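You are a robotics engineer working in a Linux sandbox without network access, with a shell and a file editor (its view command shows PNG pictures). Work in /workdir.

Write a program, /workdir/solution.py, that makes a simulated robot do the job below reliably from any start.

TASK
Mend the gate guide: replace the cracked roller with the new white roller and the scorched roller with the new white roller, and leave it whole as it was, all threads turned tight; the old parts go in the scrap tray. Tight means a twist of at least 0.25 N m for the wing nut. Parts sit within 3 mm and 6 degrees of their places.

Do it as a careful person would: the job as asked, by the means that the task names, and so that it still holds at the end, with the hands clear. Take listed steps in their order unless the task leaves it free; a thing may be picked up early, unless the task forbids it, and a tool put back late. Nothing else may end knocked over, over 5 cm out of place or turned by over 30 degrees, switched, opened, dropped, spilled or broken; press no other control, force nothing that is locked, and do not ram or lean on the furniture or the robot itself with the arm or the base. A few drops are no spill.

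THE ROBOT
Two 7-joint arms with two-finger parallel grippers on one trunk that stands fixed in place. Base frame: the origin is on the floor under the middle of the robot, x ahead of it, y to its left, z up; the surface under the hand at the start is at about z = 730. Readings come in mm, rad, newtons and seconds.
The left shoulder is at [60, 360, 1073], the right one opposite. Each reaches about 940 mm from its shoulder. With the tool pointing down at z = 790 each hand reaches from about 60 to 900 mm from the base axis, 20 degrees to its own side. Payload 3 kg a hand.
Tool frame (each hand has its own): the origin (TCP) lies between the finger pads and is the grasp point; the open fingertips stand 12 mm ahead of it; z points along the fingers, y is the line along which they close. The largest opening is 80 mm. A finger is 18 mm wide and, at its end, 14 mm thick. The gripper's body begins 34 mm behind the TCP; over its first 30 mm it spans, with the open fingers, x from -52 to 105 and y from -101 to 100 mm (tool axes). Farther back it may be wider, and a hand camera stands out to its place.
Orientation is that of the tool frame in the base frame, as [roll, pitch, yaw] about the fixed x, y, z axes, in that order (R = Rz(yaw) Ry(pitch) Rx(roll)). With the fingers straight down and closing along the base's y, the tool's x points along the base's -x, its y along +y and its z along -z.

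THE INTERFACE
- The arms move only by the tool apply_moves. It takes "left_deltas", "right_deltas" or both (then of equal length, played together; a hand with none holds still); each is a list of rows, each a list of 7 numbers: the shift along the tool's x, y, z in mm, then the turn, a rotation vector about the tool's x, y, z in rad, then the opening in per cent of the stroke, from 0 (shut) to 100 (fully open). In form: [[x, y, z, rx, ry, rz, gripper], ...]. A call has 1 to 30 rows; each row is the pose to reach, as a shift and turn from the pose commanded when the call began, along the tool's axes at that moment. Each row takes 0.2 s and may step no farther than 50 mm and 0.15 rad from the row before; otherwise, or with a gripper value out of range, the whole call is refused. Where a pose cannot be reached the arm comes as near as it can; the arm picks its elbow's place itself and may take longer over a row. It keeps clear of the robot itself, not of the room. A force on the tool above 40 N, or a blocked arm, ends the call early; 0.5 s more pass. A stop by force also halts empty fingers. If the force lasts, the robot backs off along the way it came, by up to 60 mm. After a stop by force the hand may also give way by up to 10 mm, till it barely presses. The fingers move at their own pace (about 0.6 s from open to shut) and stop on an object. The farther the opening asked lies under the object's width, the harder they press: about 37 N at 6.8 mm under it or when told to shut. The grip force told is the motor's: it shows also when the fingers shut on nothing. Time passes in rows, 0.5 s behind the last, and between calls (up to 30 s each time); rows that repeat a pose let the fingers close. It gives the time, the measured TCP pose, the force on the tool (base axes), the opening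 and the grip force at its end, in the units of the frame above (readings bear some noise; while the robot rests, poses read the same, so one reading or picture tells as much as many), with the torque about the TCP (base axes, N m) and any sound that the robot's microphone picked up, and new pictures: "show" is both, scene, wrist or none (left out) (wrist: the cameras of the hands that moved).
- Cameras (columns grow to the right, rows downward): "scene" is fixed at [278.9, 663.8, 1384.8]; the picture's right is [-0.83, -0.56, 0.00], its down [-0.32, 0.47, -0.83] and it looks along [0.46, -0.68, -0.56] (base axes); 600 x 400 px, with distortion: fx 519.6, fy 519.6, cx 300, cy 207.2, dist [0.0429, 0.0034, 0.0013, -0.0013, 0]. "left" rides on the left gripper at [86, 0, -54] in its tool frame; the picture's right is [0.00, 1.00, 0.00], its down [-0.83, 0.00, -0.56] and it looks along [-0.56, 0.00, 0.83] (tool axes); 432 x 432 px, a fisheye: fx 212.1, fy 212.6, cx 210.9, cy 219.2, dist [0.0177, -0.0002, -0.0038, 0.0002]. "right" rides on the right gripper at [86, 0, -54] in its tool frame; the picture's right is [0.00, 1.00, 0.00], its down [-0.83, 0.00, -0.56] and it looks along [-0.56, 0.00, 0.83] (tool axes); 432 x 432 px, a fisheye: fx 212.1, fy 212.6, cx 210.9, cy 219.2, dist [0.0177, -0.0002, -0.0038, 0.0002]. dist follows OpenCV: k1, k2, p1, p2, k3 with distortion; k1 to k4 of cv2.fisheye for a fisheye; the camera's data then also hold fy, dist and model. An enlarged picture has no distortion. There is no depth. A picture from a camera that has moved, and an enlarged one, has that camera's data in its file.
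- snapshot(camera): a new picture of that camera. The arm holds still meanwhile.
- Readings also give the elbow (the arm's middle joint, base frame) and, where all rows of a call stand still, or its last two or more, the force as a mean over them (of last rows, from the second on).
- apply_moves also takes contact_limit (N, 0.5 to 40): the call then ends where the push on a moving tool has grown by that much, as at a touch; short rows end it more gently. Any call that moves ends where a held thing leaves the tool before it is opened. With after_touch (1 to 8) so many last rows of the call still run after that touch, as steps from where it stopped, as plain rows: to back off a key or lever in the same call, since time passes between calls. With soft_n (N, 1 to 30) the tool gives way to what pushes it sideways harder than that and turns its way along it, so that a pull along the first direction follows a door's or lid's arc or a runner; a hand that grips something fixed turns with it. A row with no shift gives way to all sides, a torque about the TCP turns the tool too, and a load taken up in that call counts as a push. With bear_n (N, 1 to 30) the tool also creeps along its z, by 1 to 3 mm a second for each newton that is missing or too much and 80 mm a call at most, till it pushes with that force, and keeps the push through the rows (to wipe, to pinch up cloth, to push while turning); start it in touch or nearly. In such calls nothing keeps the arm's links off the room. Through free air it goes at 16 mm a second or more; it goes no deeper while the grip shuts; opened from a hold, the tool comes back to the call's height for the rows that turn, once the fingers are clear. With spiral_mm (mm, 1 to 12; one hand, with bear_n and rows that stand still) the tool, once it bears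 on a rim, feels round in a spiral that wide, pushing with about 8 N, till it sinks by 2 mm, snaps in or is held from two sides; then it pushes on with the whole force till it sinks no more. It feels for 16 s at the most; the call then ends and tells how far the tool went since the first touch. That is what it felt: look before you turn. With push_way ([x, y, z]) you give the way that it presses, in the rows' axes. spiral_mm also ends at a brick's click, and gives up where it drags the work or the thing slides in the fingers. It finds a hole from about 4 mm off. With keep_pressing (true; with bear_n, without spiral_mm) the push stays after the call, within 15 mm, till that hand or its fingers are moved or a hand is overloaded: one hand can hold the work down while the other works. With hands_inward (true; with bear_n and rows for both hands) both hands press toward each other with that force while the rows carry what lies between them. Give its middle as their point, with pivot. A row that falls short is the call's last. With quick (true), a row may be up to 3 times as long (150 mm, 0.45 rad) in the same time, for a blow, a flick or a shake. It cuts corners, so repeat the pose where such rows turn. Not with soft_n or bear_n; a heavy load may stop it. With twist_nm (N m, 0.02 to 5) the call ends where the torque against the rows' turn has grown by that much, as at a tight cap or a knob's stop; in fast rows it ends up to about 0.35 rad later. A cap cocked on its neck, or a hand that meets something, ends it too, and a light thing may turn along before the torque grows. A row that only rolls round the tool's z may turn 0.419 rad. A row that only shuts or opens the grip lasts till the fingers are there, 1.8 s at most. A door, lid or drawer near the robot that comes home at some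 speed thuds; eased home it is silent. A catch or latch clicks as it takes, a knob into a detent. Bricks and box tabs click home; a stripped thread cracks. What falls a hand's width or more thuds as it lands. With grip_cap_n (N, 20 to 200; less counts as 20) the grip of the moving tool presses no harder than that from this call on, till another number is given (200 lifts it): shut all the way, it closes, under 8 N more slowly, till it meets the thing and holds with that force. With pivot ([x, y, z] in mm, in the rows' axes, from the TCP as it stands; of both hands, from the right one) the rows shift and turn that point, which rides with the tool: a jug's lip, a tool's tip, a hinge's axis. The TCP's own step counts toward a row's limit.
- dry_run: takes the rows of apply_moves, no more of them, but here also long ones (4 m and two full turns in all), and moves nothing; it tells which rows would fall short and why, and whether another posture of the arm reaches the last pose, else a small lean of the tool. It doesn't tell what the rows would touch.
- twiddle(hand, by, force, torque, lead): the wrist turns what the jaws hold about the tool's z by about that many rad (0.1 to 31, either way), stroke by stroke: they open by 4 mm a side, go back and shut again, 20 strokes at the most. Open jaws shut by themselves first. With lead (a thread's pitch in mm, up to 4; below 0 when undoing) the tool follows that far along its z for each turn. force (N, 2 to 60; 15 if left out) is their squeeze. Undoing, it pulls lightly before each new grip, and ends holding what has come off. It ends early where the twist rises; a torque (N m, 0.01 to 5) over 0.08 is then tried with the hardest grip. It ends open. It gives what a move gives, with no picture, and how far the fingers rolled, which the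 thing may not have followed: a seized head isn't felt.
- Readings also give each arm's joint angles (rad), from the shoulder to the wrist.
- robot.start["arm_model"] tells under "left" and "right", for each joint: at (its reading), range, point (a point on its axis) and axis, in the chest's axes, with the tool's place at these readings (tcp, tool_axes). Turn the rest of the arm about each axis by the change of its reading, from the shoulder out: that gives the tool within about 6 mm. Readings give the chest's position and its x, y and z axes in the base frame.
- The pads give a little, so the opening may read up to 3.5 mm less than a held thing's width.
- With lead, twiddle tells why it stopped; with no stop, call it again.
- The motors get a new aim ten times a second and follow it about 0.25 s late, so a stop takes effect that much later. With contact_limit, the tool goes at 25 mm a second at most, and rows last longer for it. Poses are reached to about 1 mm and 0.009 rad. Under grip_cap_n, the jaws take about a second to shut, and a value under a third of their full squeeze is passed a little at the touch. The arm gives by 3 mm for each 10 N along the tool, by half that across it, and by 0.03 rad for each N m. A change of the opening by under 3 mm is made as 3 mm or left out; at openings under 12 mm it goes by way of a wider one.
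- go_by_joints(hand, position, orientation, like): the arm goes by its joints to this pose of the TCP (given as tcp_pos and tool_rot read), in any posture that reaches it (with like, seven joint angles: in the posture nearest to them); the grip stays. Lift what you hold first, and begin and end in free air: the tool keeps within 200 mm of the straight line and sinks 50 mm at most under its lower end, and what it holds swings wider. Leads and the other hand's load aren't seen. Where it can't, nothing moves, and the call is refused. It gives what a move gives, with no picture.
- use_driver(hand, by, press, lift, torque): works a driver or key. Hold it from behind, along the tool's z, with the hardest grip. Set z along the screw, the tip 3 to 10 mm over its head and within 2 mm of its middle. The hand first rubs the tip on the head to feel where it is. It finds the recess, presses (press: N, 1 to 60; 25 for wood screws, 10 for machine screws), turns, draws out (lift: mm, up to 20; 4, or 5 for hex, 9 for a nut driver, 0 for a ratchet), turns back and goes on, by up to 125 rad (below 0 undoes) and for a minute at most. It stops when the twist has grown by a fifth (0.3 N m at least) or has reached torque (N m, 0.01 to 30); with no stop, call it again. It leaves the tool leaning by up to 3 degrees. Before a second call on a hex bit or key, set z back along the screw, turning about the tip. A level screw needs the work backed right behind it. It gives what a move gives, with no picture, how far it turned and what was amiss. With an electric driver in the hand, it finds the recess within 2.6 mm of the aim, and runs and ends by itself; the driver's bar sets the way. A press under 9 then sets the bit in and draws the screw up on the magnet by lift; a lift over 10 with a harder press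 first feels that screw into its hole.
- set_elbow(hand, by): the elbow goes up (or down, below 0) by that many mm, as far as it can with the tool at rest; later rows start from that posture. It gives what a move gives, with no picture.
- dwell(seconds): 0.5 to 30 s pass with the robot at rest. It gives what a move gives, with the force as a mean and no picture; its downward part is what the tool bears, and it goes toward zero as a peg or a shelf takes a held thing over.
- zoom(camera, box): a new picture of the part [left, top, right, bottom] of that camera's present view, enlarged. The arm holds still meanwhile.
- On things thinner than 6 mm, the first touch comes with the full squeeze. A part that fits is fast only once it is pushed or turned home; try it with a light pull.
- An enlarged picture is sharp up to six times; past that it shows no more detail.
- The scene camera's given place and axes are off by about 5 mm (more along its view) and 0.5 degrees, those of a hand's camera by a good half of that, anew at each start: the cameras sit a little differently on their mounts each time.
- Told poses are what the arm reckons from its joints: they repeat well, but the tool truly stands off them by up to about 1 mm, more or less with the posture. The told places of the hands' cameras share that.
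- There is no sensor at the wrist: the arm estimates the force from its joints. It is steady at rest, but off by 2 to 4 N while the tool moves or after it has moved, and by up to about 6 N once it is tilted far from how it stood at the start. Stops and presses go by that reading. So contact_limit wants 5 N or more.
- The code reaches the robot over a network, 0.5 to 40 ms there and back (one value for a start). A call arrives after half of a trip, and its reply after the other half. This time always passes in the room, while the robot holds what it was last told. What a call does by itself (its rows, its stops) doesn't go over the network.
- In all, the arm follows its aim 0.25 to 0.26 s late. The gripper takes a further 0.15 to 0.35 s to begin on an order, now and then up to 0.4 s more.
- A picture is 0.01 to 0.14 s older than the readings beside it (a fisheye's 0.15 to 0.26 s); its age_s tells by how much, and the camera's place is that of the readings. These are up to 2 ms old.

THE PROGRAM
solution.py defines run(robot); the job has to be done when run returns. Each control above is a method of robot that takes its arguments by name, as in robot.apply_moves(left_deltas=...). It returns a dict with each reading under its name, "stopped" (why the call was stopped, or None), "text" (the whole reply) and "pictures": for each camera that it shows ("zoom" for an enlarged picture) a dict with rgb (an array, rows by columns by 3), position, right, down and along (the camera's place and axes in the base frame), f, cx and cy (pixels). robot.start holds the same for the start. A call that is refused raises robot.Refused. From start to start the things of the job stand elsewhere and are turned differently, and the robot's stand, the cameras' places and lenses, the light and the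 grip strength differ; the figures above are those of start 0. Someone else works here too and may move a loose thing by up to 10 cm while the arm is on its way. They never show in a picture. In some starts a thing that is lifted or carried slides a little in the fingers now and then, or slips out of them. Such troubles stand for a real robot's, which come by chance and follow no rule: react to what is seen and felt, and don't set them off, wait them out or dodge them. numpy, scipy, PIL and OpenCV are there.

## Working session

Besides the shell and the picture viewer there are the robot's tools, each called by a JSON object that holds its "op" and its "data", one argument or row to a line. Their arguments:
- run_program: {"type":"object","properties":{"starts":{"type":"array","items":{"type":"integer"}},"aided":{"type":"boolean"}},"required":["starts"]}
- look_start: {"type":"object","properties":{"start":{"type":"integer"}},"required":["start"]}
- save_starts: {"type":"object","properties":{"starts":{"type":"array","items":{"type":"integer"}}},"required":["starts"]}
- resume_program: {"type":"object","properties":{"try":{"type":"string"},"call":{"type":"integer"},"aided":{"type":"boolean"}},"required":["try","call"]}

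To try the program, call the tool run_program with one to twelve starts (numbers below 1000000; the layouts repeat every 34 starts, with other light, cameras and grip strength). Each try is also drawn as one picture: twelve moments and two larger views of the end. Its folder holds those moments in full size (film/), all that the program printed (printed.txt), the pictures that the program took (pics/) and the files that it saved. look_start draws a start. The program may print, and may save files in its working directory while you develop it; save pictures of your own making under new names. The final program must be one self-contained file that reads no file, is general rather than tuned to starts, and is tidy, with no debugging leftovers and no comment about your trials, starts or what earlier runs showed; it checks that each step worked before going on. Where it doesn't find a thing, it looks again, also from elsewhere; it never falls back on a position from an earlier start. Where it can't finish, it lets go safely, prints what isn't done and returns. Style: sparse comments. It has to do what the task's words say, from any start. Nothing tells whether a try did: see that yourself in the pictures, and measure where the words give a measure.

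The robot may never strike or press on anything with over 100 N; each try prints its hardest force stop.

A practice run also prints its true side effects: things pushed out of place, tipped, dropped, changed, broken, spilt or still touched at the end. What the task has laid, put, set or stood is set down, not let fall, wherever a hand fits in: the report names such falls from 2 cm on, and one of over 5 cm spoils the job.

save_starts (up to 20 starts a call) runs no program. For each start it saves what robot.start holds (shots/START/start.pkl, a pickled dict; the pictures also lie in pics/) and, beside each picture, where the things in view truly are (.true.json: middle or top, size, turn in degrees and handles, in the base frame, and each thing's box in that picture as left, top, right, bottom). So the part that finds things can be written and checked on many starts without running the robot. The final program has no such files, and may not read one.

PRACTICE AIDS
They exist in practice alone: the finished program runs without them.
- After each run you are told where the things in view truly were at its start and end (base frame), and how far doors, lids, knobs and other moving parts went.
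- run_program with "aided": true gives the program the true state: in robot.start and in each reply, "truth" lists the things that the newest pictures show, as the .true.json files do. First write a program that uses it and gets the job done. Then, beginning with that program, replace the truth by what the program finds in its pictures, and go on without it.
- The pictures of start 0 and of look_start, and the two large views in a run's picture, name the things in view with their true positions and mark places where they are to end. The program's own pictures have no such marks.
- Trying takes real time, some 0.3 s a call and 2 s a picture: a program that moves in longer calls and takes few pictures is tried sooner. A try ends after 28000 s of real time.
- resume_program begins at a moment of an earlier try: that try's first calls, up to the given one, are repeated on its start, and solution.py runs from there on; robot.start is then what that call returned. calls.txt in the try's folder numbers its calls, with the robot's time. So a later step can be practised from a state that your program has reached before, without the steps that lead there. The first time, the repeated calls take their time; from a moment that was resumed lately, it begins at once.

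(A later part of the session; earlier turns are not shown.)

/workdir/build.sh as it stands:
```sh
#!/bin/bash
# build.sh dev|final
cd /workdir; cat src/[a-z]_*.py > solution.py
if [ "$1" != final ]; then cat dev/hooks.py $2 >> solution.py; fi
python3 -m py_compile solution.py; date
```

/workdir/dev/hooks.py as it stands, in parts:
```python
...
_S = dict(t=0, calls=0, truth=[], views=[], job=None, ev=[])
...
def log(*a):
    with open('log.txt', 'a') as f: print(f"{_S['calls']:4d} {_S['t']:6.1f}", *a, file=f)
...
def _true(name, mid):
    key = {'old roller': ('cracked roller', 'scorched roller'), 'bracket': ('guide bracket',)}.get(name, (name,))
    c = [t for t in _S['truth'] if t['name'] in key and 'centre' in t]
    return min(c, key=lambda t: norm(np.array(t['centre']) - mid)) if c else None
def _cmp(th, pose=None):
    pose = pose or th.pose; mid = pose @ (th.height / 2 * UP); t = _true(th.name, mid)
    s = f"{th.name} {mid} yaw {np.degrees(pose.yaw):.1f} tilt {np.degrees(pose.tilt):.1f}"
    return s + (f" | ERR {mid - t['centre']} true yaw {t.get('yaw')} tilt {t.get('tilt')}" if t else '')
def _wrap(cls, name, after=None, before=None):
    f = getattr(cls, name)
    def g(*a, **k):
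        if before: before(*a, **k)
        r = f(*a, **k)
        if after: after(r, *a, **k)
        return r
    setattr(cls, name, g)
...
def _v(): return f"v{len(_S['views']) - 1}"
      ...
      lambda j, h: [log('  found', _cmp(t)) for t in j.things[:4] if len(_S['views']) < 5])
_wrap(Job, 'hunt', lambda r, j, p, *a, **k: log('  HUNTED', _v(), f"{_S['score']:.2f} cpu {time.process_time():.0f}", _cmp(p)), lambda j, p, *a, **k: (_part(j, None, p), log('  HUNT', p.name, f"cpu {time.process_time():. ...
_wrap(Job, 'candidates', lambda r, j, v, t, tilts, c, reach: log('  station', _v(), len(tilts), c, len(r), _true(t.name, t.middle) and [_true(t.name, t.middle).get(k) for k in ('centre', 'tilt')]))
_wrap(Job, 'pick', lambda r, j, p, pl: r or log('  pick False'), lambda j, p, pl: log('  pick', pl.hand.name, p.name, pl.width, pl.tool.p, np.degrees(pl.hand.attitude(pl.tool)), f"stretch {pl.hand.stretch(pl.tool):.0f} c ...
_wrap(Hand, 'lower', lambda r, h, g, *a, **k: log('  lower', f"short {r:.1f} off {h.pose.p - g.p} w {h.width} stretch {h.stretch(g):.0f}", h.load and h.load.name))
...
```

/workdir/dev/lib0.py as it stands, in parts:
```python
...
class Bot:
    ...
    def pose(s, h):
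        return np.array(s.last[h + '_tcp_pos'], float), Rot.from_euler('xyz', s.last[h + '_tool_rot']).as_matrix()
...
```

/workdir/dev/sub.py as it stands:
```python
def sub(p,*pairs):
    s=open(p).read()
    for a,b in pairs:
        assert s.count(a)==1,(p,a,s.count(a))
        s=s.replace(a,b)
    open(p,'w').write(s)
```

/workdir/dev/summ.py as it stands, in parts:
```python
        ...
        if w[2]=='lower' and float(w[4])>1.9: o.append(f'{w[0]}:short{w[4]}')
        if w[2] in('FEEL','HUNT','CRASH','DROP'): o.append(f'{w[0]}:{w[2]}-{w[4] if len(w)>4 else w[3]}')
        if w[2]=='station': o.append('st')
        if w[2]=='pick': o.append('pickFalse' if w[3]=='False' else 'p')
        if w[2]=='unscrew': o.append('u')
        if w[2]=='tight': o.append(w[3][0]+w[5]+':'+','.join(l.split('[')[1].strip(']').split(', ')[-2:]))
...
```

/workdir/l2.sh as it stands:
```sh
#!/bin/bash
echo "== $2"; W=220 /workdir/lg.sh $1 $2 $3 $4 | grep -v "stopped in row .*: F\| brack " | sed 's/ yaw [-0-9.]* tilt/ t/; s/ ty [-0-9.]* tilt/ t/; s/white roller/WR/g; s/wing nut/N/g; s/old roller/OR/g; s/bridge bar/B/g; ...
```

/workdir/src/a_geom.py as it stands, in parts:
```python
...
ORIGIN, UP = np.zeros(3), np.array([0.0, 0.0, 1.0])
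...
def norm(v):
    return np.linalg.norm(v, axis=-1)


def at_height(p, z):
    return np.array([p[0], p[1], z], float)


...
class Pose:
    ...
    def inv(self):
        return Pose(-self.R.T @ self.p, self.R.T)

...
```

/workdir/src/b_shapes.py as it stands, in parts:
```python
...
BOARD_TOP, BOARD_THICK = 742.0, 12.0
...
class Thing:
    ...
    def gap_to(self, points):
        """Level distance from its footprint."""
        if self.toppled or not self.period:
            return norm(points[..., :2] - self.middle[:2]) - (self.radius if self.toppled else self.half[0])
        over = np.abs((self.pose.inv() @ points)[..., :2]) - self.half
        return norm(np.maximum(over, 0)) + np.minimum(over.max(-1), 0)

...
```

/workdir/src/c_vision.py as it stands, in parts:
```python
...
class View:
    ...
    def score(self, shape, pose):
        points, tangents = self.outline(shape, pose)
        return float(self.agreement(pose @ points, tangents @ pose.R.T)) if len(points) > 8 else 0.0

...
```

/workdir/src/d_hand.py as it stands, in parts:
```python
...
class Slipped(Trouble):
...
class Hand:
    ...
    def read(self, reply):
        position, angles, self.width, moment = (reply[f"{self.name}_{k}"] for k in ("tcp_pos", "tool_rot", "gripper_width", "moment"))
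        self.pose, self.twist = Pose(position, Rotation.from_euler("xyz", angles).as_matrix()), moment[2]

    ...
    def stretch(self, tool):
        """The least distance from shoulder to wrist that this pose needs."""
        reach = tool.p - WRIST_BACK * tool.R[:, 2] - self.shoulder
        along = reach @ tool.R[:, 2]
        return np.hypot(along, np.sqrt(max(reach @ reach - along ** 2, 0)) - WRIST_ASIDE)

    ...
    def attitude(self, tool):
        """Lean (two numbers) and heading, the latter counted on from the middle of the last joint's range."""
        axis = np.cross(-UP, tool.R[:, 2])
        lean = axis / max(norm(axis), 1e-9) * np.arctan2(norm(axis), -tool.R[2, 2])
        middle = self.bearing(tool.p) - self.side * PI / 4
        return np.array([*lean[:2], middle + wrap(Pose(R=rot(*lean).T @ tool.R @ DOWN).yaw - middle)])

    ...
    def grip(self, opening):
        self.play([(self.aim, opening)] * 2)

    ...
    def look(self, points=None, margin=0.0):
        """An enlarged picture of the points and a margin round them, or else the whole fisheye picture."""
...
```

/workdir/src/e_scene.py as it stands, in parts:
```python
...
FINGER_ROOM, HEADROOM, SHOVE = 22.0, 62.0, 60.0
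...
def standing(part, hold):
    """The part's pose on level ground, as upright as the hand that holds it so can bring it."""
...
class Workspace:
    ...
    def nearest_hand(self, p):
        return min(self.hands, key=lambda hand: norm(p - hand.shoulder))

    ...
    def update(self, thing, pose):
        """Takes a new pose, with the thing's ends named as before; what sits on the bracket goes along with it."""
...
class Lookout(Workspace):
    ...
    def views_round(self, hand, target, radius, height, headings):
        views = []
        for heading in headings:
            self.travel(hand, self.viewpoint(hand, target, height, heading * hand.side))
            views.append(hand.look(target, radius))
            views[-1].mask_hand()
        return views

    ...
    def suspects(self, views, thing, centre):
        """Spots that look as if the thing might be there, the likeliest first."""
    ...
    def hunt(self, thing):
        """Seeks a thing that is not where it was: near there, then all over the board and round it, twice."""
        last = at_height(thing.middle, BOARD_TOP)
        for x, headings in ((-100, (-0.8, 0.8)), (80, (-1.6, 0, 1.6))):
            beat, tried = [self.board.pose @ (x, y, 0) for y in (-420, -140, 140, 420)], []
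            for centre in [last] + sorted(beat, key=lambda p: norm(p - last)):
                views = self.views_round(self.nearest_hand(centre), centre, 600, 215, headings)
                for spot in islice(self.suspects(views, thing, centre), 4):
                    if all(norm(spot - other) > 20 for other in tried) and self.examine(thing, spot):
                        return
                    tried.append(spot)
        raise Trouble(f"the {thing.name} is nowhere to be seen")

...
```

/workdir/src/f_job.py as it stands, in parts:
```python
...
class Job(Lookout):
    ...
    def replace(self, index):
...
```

```bash
cd /workdir && cat > /tmp/e.py <<'E'
exec(open('/workdir/dev/sub.py').read())
sub('/workdir/src/e_scene.py',('''        last = at_height(thing.middle, BOARD_TOP)
''','''        last = at_height(thing.middle, BOARD_TOP)
        seats = [self.bracket.pose @ p.seat @ (p.height / 2 * UP) for p in self.parts if p.seat and p.shape is thing.shape]
'''),('''                views = self.views_round(self.nearest_hand(centre), centre, 600, 215, headings)
                for spot in islice(self.suspects(views, thing, centre), 4):
''','''                views = self.views_round(self.nearest_hand(centre), centre, None, 215, headings)
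                for spot in (*islice(self.suspects(views, thing, centre), 3), *seats):
'''),('''hand.look(target, radius))''','''hand.look(target, radius) if radius else hand.look())'''))
sub('/workdir/dev/hooks.py',('''_wrap(Job, 'candidates', lambda r, j, v, t, tilts, c, reach: log('  station', _v(), len(tilts), c, len(r), _true(t.name, t.middle) and [_true(t.name, t.middle).get(k) for k in ('centre', 'tilt')]))
''','''_wrap(Job, 'suspects', lambda r, j, v, t, c: log('  station', _v(), c))
_wrap(Job, 'examine', lambda r, j, t, s: log('  examine', _v(), r, s, _true(t.name, s) and [_true(t.name, s).get(k) for k in ('centre', 'tilt')]))
_wrap(Job, 'shove', None, lambda j, p, s: log('  SHOVE -', p.name.replace(' ', '_'), j.bracket.pose.inv() @ p.middle))
'''),
('''lambda r, j, p, pl: r or log('  pick False'), lambda j, p, pl: log('  pick', pl.hand.name, p.name, pl.width, pl.tool.p, np.degrees(pl.hand.attitude(pl.tool)), f"stretch {pl.hand.stretch(pl.tool):.0f} cost {pl.cost:.1f} to", pl.place.support.name))''',
'''lambda r, *a: r or log('  pick False'))
_wrap(Job, 'withdraw', None, lambda j, h, o: _S.update(w=h.width))
_wrap(Job, 'carry', None, lambda j, p, pl: log('  pick', 'rough' if pl.hold.doubt else '-', pl.hand.name, p.name, round(pl.hold.width, 1), pl.hold.tool.p, np.degrees(pl.hand.attitude(pl.hold.tool)), f"stretch {pl.hand.stretch(pl.hold.tool):.0f} cost {pl.cost:.1f} to", pl.place.support.name, round(np.degrees(standing(p, p.pose.inv() @ pl.hold.tool).tilt))))'''),
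("r or log('  pick False')","r or log('  pick False', _S['w'])"),
('''f"{_S['score']:.2f} cpu {time.process_time():.0f}", _cmp(p))''','''f"{_S['view'].score(p.shape, p.pose):.2f} cpu {time.process_time():.0f}", _cmp(p), 'on bracket', j.bracket.pose.inv() @ p.middle)'''))
sub('/workdir/dev/summ.py',("'CRASH','DROP')","'CRASH','DROP','SHOVE')"),("if w[2]=='station': o.append('st')","""if w[2]=='station': o.append('st')
        if w[2]=='examine': o.append('ex')
        if w[2]=='HUNTED': o.append('t'+l.split('tilt ')[1].split('.')[0])"""),("if w[3]=='False' else 'p'","if w[3]=='False' else 'R' if w[3]=='rough' else 'p'"))
E
python3 /tmp/e.py; cat > dev/x_drop.py <<'E'
# injected drops, in motion, near other things
_play = Hand.play
_rng = np.random.default_rng(int(time.time() * 1e6) % 2**32)
DROP = dict(Nut=0.5, Bar=0.5, Roller=0.5, OldRoller=0.4)
def _arm(j, h, place):
    key = (_S['step'], id(h.load))
    _S['drop'] = key not in _S and _rng.random() < DROP[type(h.load).__name__]
    _S[key] = 1
_wrap(Job, 'put', lambda *a: _S.update(drop=False), _arm)
def play(h, way, **o):
    if h.load and _S.get('drop') and not o and len(way) > 5:
        j, part = _S['job'], h.load
        mids = [p @ h.load_pose @ (part.height / 2 * UP) for p, _ in way]
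        ks = [k for k, m in enumerate(mids[:-2]) if k and norm((m - part.middle)[:2]) > 5 and min(t.gap_to(m) for t in j.things if t is not part) < 22]
        if ks:
            k = _rng.choice(ks); _S['drop'] = False
            log('DROP', '-', part.name.replace(' ', '_'), mids[k], 'on bracket', j.bracket.pose.inv() @ mids[k])
            h.load = None; w = h.width + 7
            _play(h, way[:k - 1] + [(p, w) for p, _ in way[k - 1:k + 3]])
            h.grip(0); h.load = part
            raise Slipped('injected drop')
    return _play(h, way, **o)
Hand.play = play
E
./build.sh dev dev/x_drop.py
```

```text
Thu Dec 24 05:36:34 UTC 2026
```

{"op": "run_program", "data": {
  "starts": [2,4,5,7,13,15,23,27,30,32],
  "aided": true
}}

```text
start 2: the program ran to its end; ended at 2022 s after 1084 calls; force stops 0; side effects: none; picture: runs/022_start2/film.png
truly, at the start (base frame, mm): guide bracket middle [728.0, -158.0, 794.0], turned -80.0 degrees; white roller middle [829.0, -183.0, 768.0], turned -85.0 degrees; white roller middle [788.0, -377.0, 768.0], turned 99.0 degrees; bridge bar middle [728.0, -158.0, 827.0], turned -80.0 degrees; wing nut middle [719.0, -107.0, 844.0], turned -80.0 degrees; wing nut middle [737.0, -209.0, 844.0], turned -80.0 degrees; cracked roller middle [719.0, -107.0, 794.0], turned -80.0 degrees; scorched roller middle [737.0, -209.0, 794.0], turned -80.0 degrees; scrap tray top [830.0, 208.0, 746.0], turned -90.0 degrees; scrap tray middle [830.0, 208.0, 756.0], turned -90.0 degrees
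truly, at the end (base frame, mm): guide bracket middle [739.0, -166.0, 794.0], turned -82.0 degrees; white roller middle [733.0, -115.0, 794.0], turned -36.0 degrees; white roller middle [746.0, -217.0, 794.0], turned 110.0 degrees; bridge bar middle [739.0, -167.0, 827.0], turned -83.0 degrees; wing nut middle [733.0, -115.0, 853.0], turned 28.0 degrees; wing nut middle [581.0, -439.0, 754.0], turned 171.0 degrees; cracked roller middle [834.0, 250.0, 772.0], turned -53.0 degrees; scorched roller middle [827.0, 165.0, 772.0], turned 6.0 degrees; scrap tray top [830.0, 208.0, 746.0], turned -90.0 degrees; cloth middle [602.0, -661.0, 741.0], its own corners [[629.0, -701.0, 731.0], [663.0, -602.0, 731.0], [526.0, -580.0, 731.0], [537.0, -721.0, 733.0]], 54% lying open
injected drop
injected drop
injected drop
Stopped: the bracket is nowhere to be seen. Not done: screw the first wing nut tight, screw the second wing nut tight, check the scrap tray.

start 4: the program ran to its end; ended at 647 s after 310 calls; force stops 0; side effects: none; picture: runs/022_start4/film.png
truly, at the start (base frame, mm): guide bracket middle [677.0, -145.0, 794.0], turned -72.0 degrees; white roller middle [878.0, -131.0, 768.0], turned -19.0 degrees; white roller middle [876.0, -259.0, 768.0], turned 122.0 degrees; bridge bar middle [677.0, -145.0, 827.0], turned -72.0 degrees; wing nut middle [661.0, -96.0, 844.0], turned -72.0 degrees; wing nut middle [693.0, -195.0, 844.0], turned -72.0 degrees; cracked roller middle [661.0, -96.0, 794.0], turned -72.0 degrees; scorched roller middle [693.0, -195.0, 794.0], turned -72.0 degrees; scrap tray top [792.0, 342.0, 746.0], turned -90.0 degrees; cloth middle [552.0, -511.0, 741.0], its own corners [[579.0, -551.0, 731.0],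 [613.0, -452.0, 731.0], [476.0, -430.0, 731.0], [487.0, -571.0, 733.0]], 54% lying open; brown job board middle [712.0, 72.0, 736.0], turned -90.0 degrees
truly, at the end (base frame, mm): guide bracket middle [676.0, -145.0, 794.0], turned -72.0 degrees; white roller middle [660.0, -96.0, 794.0], turned -34.0 degrees; white roller middle [692.0, -194.0, 794.0], turned 152.0 degrees; bridge bar middle [595.0, -171.0, 747.0], turned -72.0 degrees; wing nut middle [627.0, 30.0, 754.0], turned -115.0 degrees; wing nut middle [569.0, -229.0, 754.0], turned 15.0 degrees; cracked roller middle [766.0, 307.0, 772.0], turned -35.0 degrees; scorched roller middle [791.0, 385.0, 772.0], turned -91.0 degrees; scrap tray top [792.0, 342.0, 746.0], turned -90.0 degrees; cloth middle [552.0, -511.0, 741.0], its own corners [[579.0, -551.0, 731.0], [613.0, -452.0, 731.0], [476.0, -430.0, 731.0], [487.0, -571.0, 733.0]], 54% lying open; scrap tray middle [792.0, 342.0, 756.0], turned -90.0 degrees
injected drop
injected drop
injected drop
Stopped: no hand can get at the bridge bar where it lies. Not done: put the bar back, screw the first wing nut tight, screw the second wing nut tight, check the scrap tray.

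start 5: the program ran to its end; ended at 541 s after 217 calls; force stops 0; side effects: none; picture: runs/022_start5/film.png
truly, at the start (base frame, mm): guide bracket middle [673.0, -118.0, 794.0], turned -120.0 degrees; white roller middle [836.0, -138.0, 768.0], turned -179.0 degrees; white roller middle [772.0, -290.0, 768.0], turned 177.0 degrees; bridge bar middle [673.0, -118.0, 827.0], turned -120.0 degrees; wing nut middle [699.0, -73.0, 844.0], turned -120.0 degrees; wing nut middle [647.0, -163.0, 844.0], turned -120.0 degrees; cracked roller middle [699.0, -73.0, 794.0], turned -120.0 degrees; scorched roller middle [647.0, -163.0, 794.0], turned -120.0 degrees; scrap tray top [779.0, 261.0, 746.0], turned -89.0 degrees; scrap tray middle [779.0, 261.0, 756.0], turned -89.0 degrees; brown job board middle [701.0, -10.0, 736.0], turned -89.0 degrees
truly, at the end (base frame, mm): guide bracket middle [662.0, -112.0, 794.0], turned -132.0 degrees; white roller middle [875.0, -100.0, 768.0], turned 163.0 degrees; white roller middle [772.0, -289.0, 768.0], turned 177.0 degrees; bridge bar middle [662.0, -112.0, 827.0], turned -132.0 degrees; wing nut middle [697.0, -74.0, 853.0], turned -166.0 degrees; wing nut middle [627.0, -150.0, 844.0], turned -132.0 degrees; cracked roller middle [697.0, -74.0, 794.0], turned -133.0 degrees; scorched roller middle [626.0, -150.0, 794.0], turned -134.0 degrees; scrap tray top [779.0, 261.0, 746.0], turned -89.0 degrees; cloth middle [552.0, -611.0, 741.0], its own corners [[579.0, -651.0, 731.0], [613.0, -552.0, 731.0], [476.0, -530.0, 731.0], [487.0, -671.0, 733.0]], 54% lying open
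injected drop
Stopped: the bracket is nowhere to be seen. Not done: take off the first wing nut, take off the second wing nut, take off the bar, replace the cracked roller, replace the scorched roller, put the bar back, screw the first wing nut tight, screw the second wing nut tight, check the scrap tray.

start 7: the program ran to its end; ended at 1042 s after 519 calls; force stops 0; side effects: guide worn1 was dropped, not set down; picture: runs/022_start7/film.png
truly, at the start (base frame, mm): guide bracket middle [788.0, -68.0, 794.0], turned -87.0 degrees; white roller middle [684.0, -181.0, 768.0], turned 128.0 degrees; white roller middle [762.0, -306.0, 768.0], turned -114.0 degrees; bridge bar middle [788.0, -68.0, 827.0], turned -87.0 degrees; wing nut middle [785.0, -16.0, 844.0], turned -87.0 degrees; wing nut middle [791.0, -120.0, 844.0], turned -87.0 degrees; cracked roller middle [785.0, -16.0, 794.0], turned -87.0 degrees; scorched roller middle [791.0, -120.0, 794.0], turned -87.0 degrees; scrap tray top [780.0, 261.0, 746.0], turned -92.0 degrees; scrap tray middle [780.0, 261.0, 756.0], turned -92.0 degrees; brown job board middle [690.0, -5.0, 736.0], turned -92.0 degrees
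truly, at the end (base frame, mm): guide bracket middle [789.0, -66.0, 794.0], turned -87.0 degrees; white roller middle [787.0, -14.0, 794.0], turned 132.0 degrees; white roller middle [791.0, -118.0, 794.0], turned -94.0 degrees; bridge bar middle [789.0, -66.0, 827.0], turned -88.0 degrees; wing nut middle [787.0, -15.0, 844.0], turned 124.0 degrees; wing nut middle [791.0, -118.0, 844.0], turned 170.0 degrees; cracked roller middle [783.0, 303.0, 772.0], turned -122.0 degrees; scorched roller middle [778.0, 210.0, 772.0], turned 2.0 degrees; scrap tray top [780.0, 262.0, 746.0], turned -92.0 degrees; cloth middle [552.0, -561.0, 741.0], its own corners [[579.0, -601.0, 731.0], [613.0, -502.0, 731.0], [476.0, -480.0, 731.0], [487.0, -621.0, 733.0]], 54% lying open
injected drop
injected drop
injected drop
The gate guide is mended and the old rollers are in the scrap tray.

start 13: the program ran to its end; ended at 723 s after 296 calls; force stops 0; side effects: none; picture: runs/022_start13/film.png
truly, at the start (base frame, mm): guide bracket middle [699.0, -67.0, 794.0], turned -129.0 degrees; white roller middle [873.0, 123.0, 768.0], turned -131.0 degrees; white roller middle [906.0, -184.0, 768.0], turned -139.0 degrees; bridge bar middle [699.0, -67.0, 827.0], turned -129.0 degrees; wing nut middle [732.0, -26.0, 844.0], turned -129.0 degrees; wing nut middle [667.0, -107.0, 844.0], turned -129.0 degrees; cracked roller middle [732.0, -26.0, 794.0], turned -129.0 degrees; scorched roller middle [667.0, -107.0, 794.0], turned -129.0 degrees; scrap tray top [843.0, 330.0, 746.0], turned -90.0 degrees; cloth middle [602.0, -511.0, 741.0], its own corners [[629.0, -551.0, 731.0], [663.0, -452.0, 731.0], [526.0, -430.0, 731.0], [537.0, -571.0, 733.0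]], 54% lying open
truly, at the end (base frame, mm): guide bracket middle [709.0, -75.0, 794.0], turned -144.0 degrees; white roller middle [873.0, 123.0, 768.0], turned -130.0 degrees; white roller middle [906.0, -184.0, 768.0], turned -139.0 degrees; bridge bar middle [710.0, -75.0, 827.0], turned -144.0 degrees; wing nut middle [583.0, 40.0, 754.0], turned 59.0 degrees; wing nut middle [667.0, -105.0, 853.0], turned -167.0 degrees; cracked roller middle [752.0, -45.0, 794.0], turned -145.0 degrees; scorched roller middle [667.0, -105.0, 794.0], turned -144.0 degrees; scrap tray top [843.0, 330.0, 746.0], turned -90.0 degrees; cloth middle [602.0, -511.0, 741.0], its own corners [[629.0, -551.0, 731.0], [663.0, -452.0, 731.0], [526.0, -430.0, 731.0], [537.0, -571.0, 733.0]], 54% lying open
injected drop
Stopped: the bracket is nowhere to be seen. Not done: take off the second wing nut, take off the bar, replace the cracked roller, replace the scorched roller, put the bar back, screw the first wing nut tight, screw the second wing nut tight, check the scrap tray.

start 15: the program ran to its end; ended at 1032 s after 514 calls; force stops 0; side effects: guide worn0 was dropped, not set down; picture: runs/022_start15/film.png
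truly, at the start (base frame, mm): guide bracket middle [627.0, -92.0, 794.0], turned -50.0 degrees; white roller middle [624.0, 88.0, 768.0], turned 22.0 degrees; white roller middle [724.0, -295.0, 768.0], turned -28.0 degrees; bridge bar middle [627.0, -92.0, 827.0], turned -50.0 degrees; wing nut middle [594.0, -52.0, 844.0], turned -50.0 degrees; wing nut middle [661.0, -132.0, 844.0], turned -50.0 degrees; cracked roller middle [594.0, -52.0, 794.0], turned -50.0 degrees; scorched roller middle [661.0, -132.0, 794.0], turned -50.0 degrees; scrap tray top [729.0, 300.0, 746.0], turned -84.0 degrees; brown job board middle [675.0, 24.0, 736.0], turned -84.0 degrees; cloth middle [552.0, -511.0, 741.0], its own corners [[579.0, -551.0, 731.0], [613.0, -452.0, 731.0], [476.0, -430.0, 731.0], [487.0, -571.0, 733.0]], 54% lying open; scrap tray middle [729.0, 300.0, 756.0], turned -84.0 degrees
truly, at the end (base frame, mm): guide bracket middle [628.0, -93.0, 794.0], turned -50.0 degrees; white roller middle [595.0, -54.0, 794.0], turned 17.0 degrees; white roller middle [662.0, -133.0, 794.0], turned 40.0 degrees; bridge bar middle [627.0, -94.0, 827.0], turned -50.0 degrees; wing nut middle [595.0, -53.0, 844.0], turned 4.0 degrees; wing nut middle [504.0, 140.0, 754.0], turned -176.0 degrees; cracked roller middle [705.0, 263.0, 772.0], turned -25.0 degrees; scorched roller middle [726.0, 341.0, 772.0], turned -3.0 degrees; scrap tray top [729.0, 300.0, 746.0], turned -84.0 degrees; cloth middle [552.0, -511.0, 741.0], its own corners [[579.0, -551.0, 731.0], [613.0, -452.0, 731.0], [476.0, -430.0, 731.0], [487.0, -571.0, 733.0]], 54% lying open; scrap tray middle [729.0, 300.0, 756.0], turned -84.0 degrees
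the wing nut slipped out of the fingers
injected drop
injected drop
injected drop
injected drop
injected drop
injected drop
Stopped: row 1 steps farther than a row can; nothing moved. Not done: screw the second wing nut tight, check the scrap tray.

start 23: the program ran to its end; ended at 538 s after 220 calls; force stops 0; side effects: none; picture: runs/022_start23/film.png
truly, at the start (base frame, mm): guide bracket middle [680.0, 21.0, 794.0], turned -84.0 degrees; white roller middle [799.0, -65.0, 768.0], turned 11.0 degrees; white roller middle [760.0, -227.0, 768.0], turned -70.0 degrees; bridge bar middle [680.0, 21.0, 827.0], turned -84.0 degrees; wing nut middle [674.0, 73.0, 844.0], turned -84.0 degrees; wing nut middle [685.0, -30.0, 844.0], turned -84.0 degrees; cracked roller middle [674.0, 73.0, 794.0], turned -84.0 degrees; scorched roller middle [685.0, -30.0, 794.0], turned -84.0 degrees; scrap tray top [823.0, 331.0, 746.0], turned -90.0 degrees; brown job board middle [742.0, 62.0, 736.0], turned -90.0 degrees; scrap tray middle [823.0, 331.0, 756.0], turned -90.0 degrees; cloth middle [602.0, -511.0, 741.0], its own corners [[629.0, -551.0, 731.0], [663.0, -452.0, 731.0], [526.0, -430.0, 731.0], [537.0, -571.0, 733.0]], 54% lying open
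truly, at the end (base frame, mm): guide bracket middle [674.0, 127.0, 794.0], turned 87.0 degrees; white roller middle [799.0, -65.0, 768.0], turned 11.0 degrees; white roller middle [760.0, -227.0, 768.0], turned -70.0 degrees; bridge bar middle [674.0, 127.0, 827.0], turned 87.0 degrees; wing nut middle [671.0, 75.0, 853.0], turned 148.0 degrees; wing nut middle [676.0, 178.0, 844.0], turned 87.0 degrees; cracked roller middle [671.0, 75.0, 794.0], turned 87.0 degrees; scorched roller middle [676.0, 179.0, 794.0], turned 87.0 degrees; scrap tray top [823.0, 331.0, 746.0], turned -90.0 degrees; cloth middle [602.0, -511.0, 741.0], its own corners [[629.0, -551.0, 731.0], [663.0, -452.0, 731.0], [526.0, -430.0, 731.0], [537.0, -571.0, 733.0]], 54% lying open
injected drop
Stopped: the bracket is nowhere to be seen. Not done: take off the first wing nut, take off the second wing nut, take off the bar, replace the cracked roller, replace the scorched roller, put the bar back, screw the first wing nut tight, screw the second wing nut tight, check the scrap tray.

start 27: the program ran to its end; ended at 876 s after 446 calls; force stops 0; side effects: none; picture: runs/022_start27/film.png
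truly, at the start (base frame, mm): guide bracket middle [684.0, -20.0, 794.0], turned -99.0 degrees; white roller middle [799.0, 178.0, 768.0], turned -124.0 degrees; white roller middle [821.0, -111.0, 768.0], turned -70.0 degrees; bridge bar middle [684.0, -20.0, 827.0], turned -99.0 degrees; wing nut middle [693.0, 31.0, 844.0], turned -99.0 degrees; wing nut middle [676.0, -71.0, 844.0], turned -99.0 degrees; cracked roller middle [693.0, 31.0, 794.0], turned -99.0 degrees; scorched roller middle [676.0, -71.0, 794.0], turned -99.0 degrees; scrap tray top [760.0, 422.0, 746.0], turned -90.0 degrees; scrap tray middle [760.0, 422.0, 756.0], turned -90.0 degrees; brown job board middle [679.0, 152.0, 736.0], turned -90.0 degrees
truly, at the end (base frame, mm): guide bracket middle [685.0, -20.0, 794.0], turned -99.0 degrees; white roller middle [692.0, 32.0, 794.0], turned -171.0 degrees; white roller middle [676.0, -72.0, 794.0], turned -59.0 degrees; bridge bar middle [684.0, -20.0, 827.0], turned -99.0 degrees; wing nut middle [505.0, 115.0, 754.0], turned 25.0 degrees; wing nut middle [547.0, -34.0, 754.0], turned 151.0 degrees; cracked roller middle [760.0, 463.0, 772.0], turned -67.0 degrees; scorched roller middle [760.0, 379.0, 772.0], turned -13.0 degrees; scrap tray top [760.0, 422.0, 746.0], turned -90.0 degrees; cloth middle [552.0, -461.0, 741.0], its own corners [[579.0, -501.0, 731.0], [613.0, -402.0, 731.0], [476.0, -380.0, 731.0], [487.0, -521.0, 733.0]], 54% lying open; scrap tray middle [760.0, 422.0, 756.0], turned -90.0 degrees
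injected drop
injected drop
injected drop
injected drop
Stopped: row 1 steps farther than a row can; nothing moved. Not done: screw the first wing nut tight, screw the second wing nut tight, check the scrap tray.

start 30: the program ran to its end; ended at 423 s after 192 calls; force stops 0; side effects: guide nut1 is still touched; picture: runs/022_start30/film.png
truly, at the start (base frame, mm): guide bracket middle [626.0, 83.0, 794.0], turned -52.0 degrees; white roller middle [777.0, 21.0, 768.0], turned 99.0 degrees; white roller middle [778.0, -354.0, 768.0], turned 32.0 degrees; bridge bar middle [626.0, 83.0, 827.0], turned -52.0 degrees; wing nut middle [595.0, 124.0, 844.0], turned -52.0 degrees; wing nut middle [658.0, 41.0, 844.0], turned -52.0 degrees; cracked roller middle [595.0, 124.0, 794.0], turned -52.0 degrees; scorched roller middle [658.0, 41.0, 794.0], turned -52.0 degrees; scrap tray top [781.0, 266.0, 746.0], turned -95.0 degrees; scrap tray middle [781.0, 266.0, 756.0], turned -95.0 degrees; brown job board middle [679.0, 4.0, 736.0], turned -95.0 degrees
truly, at the end (base frame, mm): guide bracket middle [626.0, 83.0, 794.0], turned -52.0 degrees; white roller middle [777.0, 21.0, 768.0], turned 99.0 degrees; white roller middle [778.0, -354.0, 768.0], turned 32.0 degrees; bridge bar middle [626.0, 83.0, 827.0], turned -52.0 degrees; wing nut middle [555.0, -44.0, 754.0], turned -14.0 degrees; wing nut middle [624.0, -48.0, 875.0], turned -37.0 degrees; cracked roller middle [594.0, 124.0, 794.0], turned -52.0 degrees; scorched roller middle [658.0, 41.0, 794.0], turned -52.0 degrees; scrap tray top [781.0, 266.0, 746.0], turned -95.0 degrees; brown job board middle [679.0, 4.0, 736.0], turned -95.0 degrees; cloth middle [552.0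, -611.0, 741.0], its own corners [[579.0, -651.0, 731.0], [613.0, -552.0, 731.0], [476.0, -530.0, 731.0], [487.0, -671.0, 733.0]], 54% lying open; scrap tray middle [781.0, 266.0, 756.0], turned -95.0 degrees; leaflet middle [1030.0, -35.0, 863.0], turned -91.0 degrees
injected drop
Stopped: row 1 steps farther than a row can; nothing moved. Not done: take off the second wing nut, take off the bar, replace the cracked roller, replace the scorched roller, put the bar back, screw the first wing nut tight, screw the second wing nut tight, check the scrap tray.
The left hand is not clear: row 1 steps farther than a row can; nothing moved.

start 32: the program ran to its end; ended at 989 s after 450 calls; force stops 1, the hardest at 40 N; side effects: none; picture: runs/022_start32/film.png
truly, at the start (base frame, mm): guide bracket middle [683.0, -3.0, 794.0], turned -138.0 degrees; white roller middle [837.0, -116.0, 768.0], turned -84.0 degrees; white roller middle [885.0, -315.0, 768.0], turned 106.0 degrees; bridge bar middle [683.0, -3.0, 827.0], turned -138.0 degrees; wing nut middle [722.0, 31.0, 844.0], turned -138.0 degrees; wing nut middle [644.0, -38.0, 844.0], turned -138.0 degrees; cracked roller middle [722.0, 31.0, 794.0], turned -138.0 degrees; scorched roller middle [644.0, -38.0, 794.0], turned -138.0 degrees; scrap tray top [782.0, 274.0, 746.0], turned -89.0 degrees; scrap tray middle [782.0, 274.0, 756.0], turned -89.0 degrees; brown job board middle [706.0, 3.0, 736.0], turned -89.0 degrees
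truly, at the end (base frame, mm): guide bracket middle [671.0, 30.0, 794.0], turned -156.0 degrees; white roller middle [718.0, 51.0, 794.0], turned -102.0 degrees; white roller middle [624.0, 8.0, 794.0], turned 117.0 degrees; bridge bar middle [587.0, -338.0, 747.0], turned 119.0 degrees; wing nut middle [611.0, 134.0, 754.0], turned -35.0 degrees; wing nut middle [722.0, -137.0, 754.0], turned -11.0 degrees; cracked roller middle [782.0, 316.0, 772.0], turned -110.0 degrees; scorched roller middle [781.0, 234.0, 772.0], turned -176.0 degrees; scrap tray top [782.0, 274.0, 746.0], turned -89.0 degrees; cloth middle [552.0, -611.0, 741.0], its own corners [[579.0, -651.0, 731.0], [613.0, -552.0, 731.0], [476.0, -530.0, 731.0], [487.0, -671.0, 733.0]], 54% lying open
injected drop
injected drop
Stopped: the bracket is nowhere to be seen. Not done: put the bar back, screw the first wing nut tight, screw the second wing nut tight, check the scrap tray.
```

```bash
cd /workdir && python3 dev/summ.py 022 | sed 's/ ex ex ex/ ex3/g; s/ st ex3//g'; sed -n 14,34p runs/022_start23/log.txt | cut -c1-200
```

```text
2 |0 fl1.4 fl0.0 |1 u p |2 u p |3 p 164:DROP-bridge_bar 172:HUNT-bar st ex t1 |4 p p |5 p p |6 R 282:DROP-bridge_bar 290:HUNT-bar st ex t0 R 318:HUNT-bar st ex t1 p |7 p 361:DROP-wing_nut 370:HUNT-nut st ex t0 p 391:slid[0,0,0][-1,-11,0] 396:short18.4 398:FEEL-18.0 404:short18.5 406:FEEL-18.0 412:short19.7 414:FEEL-18.6 420:short19.6 422:FEEL-18.7 p 448:short17.2 450:FEEL-17.1 456:short18.1 458:FEEL-18.5 464:short19.8 465:!465__919.0____!_apply_moves_t 465:FEEL-13.5 469:slid[-2,0,0][-1,10,0] 474:short17.0 476:FEEL-16.0 481:short2.5 p 502:short18.2 504:FEEL-18.1 510:short18.0 512:FEEL-18.7 518:short19.2 520:FEEL-17.6 524:slid[-5,0,2][1,28,0] 529:short16.6 531:FEEL-16.2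 p 557:short17.9 559:FEEL-17.5 565:short17.8 567:FEEL-18.0 573:short20.0 575:FEEL-18.7 581:short19.9 583:FEEL-19.9 588:short2.0 p 609:short18.5 611:FEEL-18.2 617:short17.7 619:FEEL-17.8 625:short19.0 627:FEEL-16.3 631:slid[5,0,-1][0,-12,1] 636:short19.1 638:FEEL-19.0 641:slid[2,0,2][-1,-18,1] 646:short2.6 p 667:short17.7 669:FEEL-17.4 675:short17.7 677:FEEL-16.9 683:short18.7 685:FEEL-17.3 691:short17.4 693:FEEL-17.0 696:slid[3,0,-2][-1,0,0] 698:short2.3 p 719:short18.7 721:FEEL-18.7 725:slid[1,0,0][-1,-7,0] 730:short18.9 732:FEEL-18.8 738:short18.9 740:FEEL-18.6 746:short18.4 748:FEEL-18.4 751:slid[-1,0,4][-1,-11,-3] p 776:short18.6 778:FEEL-18.7 784:short18.0 786:FEEL-18.3 792:short18.3 794:FEEL-17.9 798:slid[-2,0,0][0,7,0] 803:short17.6 805:FEEL-17.9 808:slid[2,0,0][0,-2,6] p 831:short17.5 833:FEEL-17.3 839:short17.3 841:FEEL-17.6 847:short19.4 849:FEEL-17.3 853:slid[-2,0,0][0,15,0] 858:short17.5 860:FEEL-17.1 p 886:short18.1 888:FEEL-17.8 894:short19.5 896:FEEL-19.6 902:short16.8 904:FEEL-17.0 910:short17.7 912:FEEL-17.4 915:slid[0,0,2][0,10,-1] 917:slid[-1,0,0][2,5,23] p 940:short18.1 942:FEEL-17.7 948:short18.2 950:FEEL-17.3 956:short19.4 958:FEEL-18.1 964:short17.3 966:FEEL-18.4 p 989:HUNT-cpu st ex st st ex st ex st st ex ex st ex st st ex st drift[-3, 8, 0] |8 loa-0.02
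4 |0 fl0.6 fl0.5 |1 u p |2 u p |3 p |4 p 188:DROP-old_roller 189:!189__423.7____!_apply_moves_h 196:HUNT-roller st ex t0 p 213:!213__464.2____!_apply_moves_t 214:!214__465.7____!_apply_moves_t 215:DROP-white_roller 224:HUNT-roller st ex t0 |5 p p |6 p 291:DROP-bridge_bar 292:!292__601.9____!_apply_moves_h 299:HUNT-bar st ex t13 307:SHOVE-bridge_bar |7 
5 |0 fl0.8 fl0.0 |1 u p 77:DROP-wing_nut 85:HUNT-nut st ex ex t1 u 121:HUNT-cpu st ex ex st ex st ex st ex st st ex st ex st ex st ex st |2 
7 |0 fl0.7 fl0.1 |1 u p |2 u p |3 p 165:DROP-bridge_bar 166:!166__360.9____!_apply_moves_h 173:HUNT-bar st ex t2 |4 p p |5 p 239:DROP-old_roller 240:!240__511.4____!_apply_moves_h 247:HUNT-roller st ex t0 p |6 278:SHOVE-bridge_bar R p |7 p 344:DROP-wing_nut 345:!345__688.2____!_apply_moves_h 353:HUNT-nut st ex t1 p T-0.01:0.56,0.63 |8 p T0.00:0.52,0.71 |9 |10 loa0.59
13 |0 fl0.5 fl0.0 |1 u p |2 u p 144:DROP-wing_nut 152:HUNT-nut ex ex t1 u 200:HUNT-cpu st ex ex st ex st ex st ex st st ex st ex st ex st ex st |3 
15 |0 fl0.8 fl0.9 |1 u p |2 u p 145:!the_held_thing_left_the_tool; 152:HUNT-nut st ex t179 R 181:HUNT-nut st ex t0 |3 p 201:DROP-bridge_bar 202:!202__448.3____!_apply_moves_h 209:HUNT-bar st ex t0 |4 p 228:DROP-old_roller 229:!229__510.1____!_apply_moves_h 236:HUNT-roller st ex t0 p |5 p 277:DROP-old_roller 278:!278__594.2____!_apply_moves_h p 296:DROP-white_roller 305:HUNT-roller st ex t0 p |6 336:!336__687.6____!_apply_moves_r p 341:!341__693.2____!_apply_moves_r 342:!342__694.0____!_apply_moves_r 343:!343__694.7____!_apply_moves_r 343:short65.5 pickFalse 350:!350__703.5____!_apply_moves_r p 357:DROP-bridge_bar 358:!358__721.0____!_apply_moves_h 365:HUNT-bar st ex t0 p |7 p 407:DROP-wing_nut 416:HUNT-nut st ex ex t2 p T0.34:0.87,0.96 |8 504:!504_1020.4____!_apply_moves_r p 509:!509_1024.7____!_apply_moves_r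 510:!510_1025.4____!_apply_moves_r |9 
23 |0 fl0.4 fl1.1 |1 u p 77:DROP-wing_nut 85:HUNT-nut st ex ex t0 u 123:HUNT-cpu st ex st ex ex st ex st st st ex ex st ex st ex st st ex |2 
27 |0 fl0.5 fl0.3 |1 u p 77:DROP-wing_nut 85:HUNT-nut st ex t179 R 115:HUNT-nut st ex t103 R 138:short8.5 143:short8.7 148:short8.3 154:HUNT-nut st ex t0 |2 u p 221:DROP-wing_nut 229:HUNT-nut st ex t0 |3 p 248:DROP-bridge_bar 249:!249__536.0____!_apply_moves_h 256:HUNT-bar st ex t2 |4 p p 297:DROP-white_roller 298:!298__630.5____!_apply_moves_h 306:HUNT-roller st ex t0 p |5 p p |6 R 402:HUNT-bar st ex t2 p |7 435:!435__862.0____!_apply_moves_r p 440:!440__866.3____!_apply_moves_r 441:!441__867.2____!_apply_moves_r |8 loa0.05
30 |0 fl1.3 fl1.0 |1 u p 77:DROP-wing_nut 78:!78__183.4____!_apply_moves_h 85:HUNT-nut st ex t100 R 114:HUNT-nut st ex t1 |2 u p 182:!182__416.8____!_apply_moves_l 183:!183__417.6____!_apply_moves_l 185:!185__418.9____!_apply_moves_l 186:!186__419.7____!_apply_moves_l 187:!187__420.5____!_apply_moves_l 189:!189__421.9____!_apply_moves_l |3 
32 |0 fl-3.0 fl0.8 |1 u p 75:DROP-wing_nut 83:HUNT-nut st ex t0 |2 u p 151:short2.1 drift[-2, -2, -1] |3 p 168:DROP-bridge_bar 176:HUNT-bar st ex t0 |4 p p 223:short2.2 |5 p p 267:slid[-3,0,-1][0,0,0] 270:short56.5 276:short2.2 |6 R 304:HUNT-bar st ex t1 p 321:!the_force_on_the_tool_passed 322:!322__655.2____!_apply_moves_s 323:!323__657.3____!_apply_moves_s pickFalse 325:!325__658.7____!_apply_moves_s 326:!326__659.6____!_apply_moves_s 328:!328__663.6____!_apply_moves_s 330:!330__665.0____!_apply_moves_s 331:!331__665.9____!_apply_moves_s p 333:!333__669.9____!_apply_moves_s 334:!334__672.6____!_apply_moves_s 335:!335__674.1____!_apply_moves_s 336:!336__676.0____!_apply_moves_s 337:!337__676.9____!_apply_moves_s 338:!338__682.5____!_apply_moves_s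 339:HUNT-cpu 340:!340__685.3____!_apply_moves_s 342:!342__689.4____!_apply_moves_s st 344:!344__694.4____!_apply_moves_s 345:!345__698.3____!_apply_moves_s 347:!347__702.3____!_apply_moves_s ex 349:!349__713.5____!_apply_moves_s 351:!351__717.5____!_apply_moves_s ex 353:!353__728.4____!_apply_moves_s 354:!354__732.3____!_apply_moves_s 356:!356__736.4____!_apply_moves_s st 358:!358__740.5____!_apply_moves_s 359:!359__743.8____!_apply_moves_s 361:!361__747.8____!_apply_moves_s st 363:!363__750.1____!_apply_moves_s 365:!365__754.1____!_apply_moves_s ex 367:!367__763.9____!_apply_moves_s 368:!368__766.6____!_apply_moves_s 370:!370__770.6____!_apply_moves_s st 372:!372__773.7____!_apply_moves_s 373:!373__776.2____!_apply_moves_s 375:!375__780.2____!_apply_moves_s st 377:!377__783.5____!_apply_moves_s 379:!379__787.5____!_apply_moves_s ex 381:!381__797.4____!_apply_moves_s 382:!382__802.1____!_apply_moves_s 384:!384__806.1____!_apply_moves_s 386:!386__810.1____!_apply_moves_s st 388:!388__815.1____!_apply_moves_s 389:!389__819.1____!_apply_moves_s 391:!391__823.1____!_apply_moves_s ex 393:!393__834.4____!_apply_moves_s 395:!395__838.5____!_apply_moves_s ex 397:!397__851.4____!_apply_moves_s 398:!398__856.0____!_apply_moves_s 400:!400__860.0____!_apply_moves_s 402:!402__864.0____!_apply_moves_s st 404:!404__868.9____!_apply_moves_s 405:!405__872.8____!_apply_moves_s 407:!407__876.8____!_apply_moves_s ex 409:!409__888.0____!_apply_moves_s 411:!411__892.0____!_apply_moves_s 413:!413__896.0____!_apply_moves_s st 415:!415__899.1____!_apply_moves_s 417:!417__903.1____!_apply_moves_s ex 419:!419__913.4____!_apply_moves_s 421:!421__917.4____!_apply_moves_s ex 423:!423__927.1____!_apply_moves_s 424:!424__931.1____!_apply_moves_s 426:!426__935.1____!_apply_moves_s 428:!428__939.1____!_apply_moves_s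 st 430:!430__943.4____!_apply_moves_s 431:!431__947.3____!_apply_moves_s 433:!433__951.3____!_apply_moves_s 435:!435__955.3____!_apply_moves_s st 437:!437__958.9____!_apply_moves_s 439:!439__962.9____!_apply_moves_s ex 441:!441__973.0____!_apply_moves_s 442:!442__976.2____!_apply_moves_s 444:!444__979.5____!_apply_moves_s 445:!445__980.6____!_apply_moves_s 446:!446__981.9____!_apply_moves_s 447:!447__984.0____!_apply_moves_s 448:!448__985.2____!_apply_moves_s 449:!449__988.3____!_apply_moves_s 450:!450__989.2____!_apply_moves_s |7 loa0.08
  72  173.0   sight v15 left True 0.65 wing nut [674.4  72.8 854. ] yaw -26.0 tilt 0.4 | ERR [-0.6 -0.2  1. ] true yaw -26.0 tilt 0
  72  173.0   pick - left wing nut 19.5 [674.4  72.8 856. ] [  0.1  -0.4 -26. ] stretch 589 cost 0.8 to board 0
  75  181.5   lower short 0.4 off [0.2 0.8 0.4] w 41.8 stretch 589 None
  77  184.2 DROP - wing_nut [673.   84.6 877.1] on bracket [-63.6   0.5 134. ]
  85  193.1   sight v17 left False 0.12 wing nut [666.2 146.5 755.1] yaw -36.7 tilt 0.0 | ERR [ -7.8  73.5 -97.9] true yaw -25.0 tilt 0
  85  193.1   HUNT wing nut cpu 18
  89  200.4   station v19 [666.2 146.5 742. ]
  93  206.9   examine v21 False [760.6  34.1 755.1] [[685.0, -30.0, 844.0], 0]
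  97  217.0   examine v23 True [692.6  63.7 840.3] [[674.0, 73.0, 853.0], 0]
  97  217.0   HUNTED v23 0.70 cpu 30 wing nut [674.2  73.  853.5] yaw -25.1 tilt 0.9 | ERR [ 0.2 -0.   0.5] true yaw -25.0 tilt 0 on bracket [-51.9   0.4 110.4]
  97  217.0   unscrew
  99  229.4   brack v24 left True 0.88 bracket [679.6  21.4 795.1] yaw -83.7 tilt 0.1 | ERR [-0.4  0.4  1.1] true yaw -84.0 tilt 0
 103  232.0   sight v26 left True 0.63 wing nut [674.3  72.8 853.2] yaw -25.2 tilt 0.5 | ERR [ 0.3 -0.2  0.2] true yaw -25.0 tilt 0
 106  238.6   lower short -1.0 off [ 0.1  0.2 -1. ] w 37.0 stretch 590 None
 123  280.3   sight v27 left False 0.14 bracket [679.6  21.4 795.1] yaw -83.7 tilt 0.1 | ERR [   5.6 -105.6    1.1] true yaw 87.0 tilt 0
 123  280.3   HUNT bracket cpu 31
 127  287.5   station v29 [679.6  21.4 742. ]
 131  293.8   examine v31 False [644.9 112.  768.1] [[674.0, 127.0, 794.0], 0]
 136  311.8   station v33 [638.8 -78.3 742. ]
 141  323.5   examine v35 False [644.   82.4 767.4] [[674.0, 127.0, 794.0], 0]
 145  341.0   examine v37 False [644.8 212.  767.4] [[674.0, 127.0, 794.0], 0]
```

```bash
cd /workdir && cat lg.sh; echo; ./l2.sh 022 2 376 400 | cut -c1-170; ./l2.sh 022 4 299 312| cut -c1-170;  awk '$1>=435' runs/022_start27/log.txt | cut -c1-330; awk '$1>=182&&$1<=183' runs/022_start30/log.txt | cut -c1-330;  awk '$1>=318&&$1<=325' runs/022_start32/log.txt | cut -c1-300
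```

```text
#!/bin/bash
# lg.sh run start from to
awk -v a=${3:-0} -v b=${4:-99999} '$1>=a && $1<=b' /workdir/runs/$1_start$2/log.txt | sed -e 's/  */ /g; s/\[ /[/g; s/ \]/]/g; s/; the commanded pose .*//; s/apply_moves //; s/true yaw/ty/; s/the force on the tool changed by as much as was asked/F/; s/the torque grew by the amount asked/T/; s/ (\(right\|left\) hand)//' | cut -c1-${W:-170}

== 2
378 examine v97 [570.6 -199.4 757.1] [[575.0, -204.0, 754.0], 0]
378 HUNTED v97 0.75 cpu 88 N [573.5 -203.6 754.7] t 0.3 | ERR [-1.5 0.4 0.7] t 0 on bracket [19.4 -158.4 12.7]
383 sight v99 right 0.68 N [573.5 -203.9 754.3] t 0.1 | ERR [-1.5 0.1 0.3] t 0
383 pick - right N 19.5 [573.5 -203.9 756.3] [0. -0.1 22.2] s462 cost 1.8 to bracket 0
386 lower short 0.4 off [-0. 0.2 0.4] w 41.6 s462 None
391 load v101 0.59 w 19.9 slid [0.1 0. 0.4] [-1.2 -11.1 -0.5] N [717.4 -107.2 879.1] t 10.8 | ERR [-0.6 -0.2 -0.9] t 9
394 load v103 0.65 w 19.9 slid [1.1 -0.1 -1.1] [-0.5 2.2 -0.1] N [715.6 -108.3 880.9] t 2.5 | ERR [-1.4 -0.3 0.9] t 2
396 lower short 18.4 off [1. -0.5 18.4] w 19.9 s651 N
397 ! the right tool went since the first touch: [0.2, 0.2, 0.1] | stopped in row 3: it sank and bears again, or is held from two sides
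398 FEEL short 18.0 off [1.5 -0.2 18.] w 19.9
== 4
299 sight v70 right False 0.08 B [668.1 -149.1 747.5] t 0.0 | ERR [73.1 21.9 0.5] t 0
299 HUNT B cpu 40
303 station v72 [668.1 -149.1 742.]
307 examine v74 [594.1 -171. 747.5] [[595.0, -171.0, 747.0], 0]
307 HUNTED v74 0.84 cpu 55 B [596.2 -171.1 743.1] t 13.3 | ERR [1.2 -0.1 -3.9] t 0 on bracket [-0.1 -83.3 0.6]
307 SHOVE - bridge_bar [-0.1 -83.3 0.6]
310 END cpu 60
 435  862.0    ! apply_moves right hand out of reach, approached as far as the arm can: row 6 (row 6: joint 1 at its end (1 is at the shoulder); short by 34.0 mm and 0.052 rad)
 439  864.2   sight v118 right True 0.77 wing nut [504.  114.9 754.6] yaw -155.0 tilt 0.0 | ERR [-1.  -0.1  0.6] true yaw 25.0 tilt 0
 439  864.2   pick - right wing nut 19.5 [504.  114.9 756.6] [ 0. -0. 25.] stretch 573 cost 0.7 to bracket 0
 440  866.3    ! apply_moves right hand out of reach, approached as far as the arm can: row 2 (row 2: joint 1 at its end (1 is at the shoulder); short by 7.0 mm and 0.105 rad)
 441  867.2    ! apply_moves right hand out of reach, approached as far as the arm can: row 2 (row 2: joint 1 at its end (1 is at the shoulder); short by 6.0 mm and 0.087 rad)
 445  876.0 END cpu 98
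 182  416.8    ! apply_moves left hand out of reach, approached as far as the arm can: row 8 (row 8: joint 1 at its end (1 is at the shoulder); short by 27.0 mm and 0.035 rad)
 183  417.6    ! apply_moves left hand out of reach, approached as far as the arm can: row 1 (row 1: joint 1 at its end (1 is at the shoulder); short by 11.0 mm and 0.017 rad)
 320  653.2   lower short 1.4 off [-0.3  0.2  1.4] w 53.9 stretch 508 None
 321  654.3    ! apply_moves stops so far: 1, the hardest at 40 N | stopped in row 1 (right hand): the force on the tool passed its limit at 40 N (the readings are from after the stop); the commanded pose is now the measured one
 322  655.2    ! apply_moves stops so far: 1, the hardest at 40 N
 323  657.3    ! apply_moves stops so far: 1, the hardest at 40 N
 323  657.3   pick False 36.8
 325  658.7    ! apply_moves stops so far: 1, the hardest at 40 N
```

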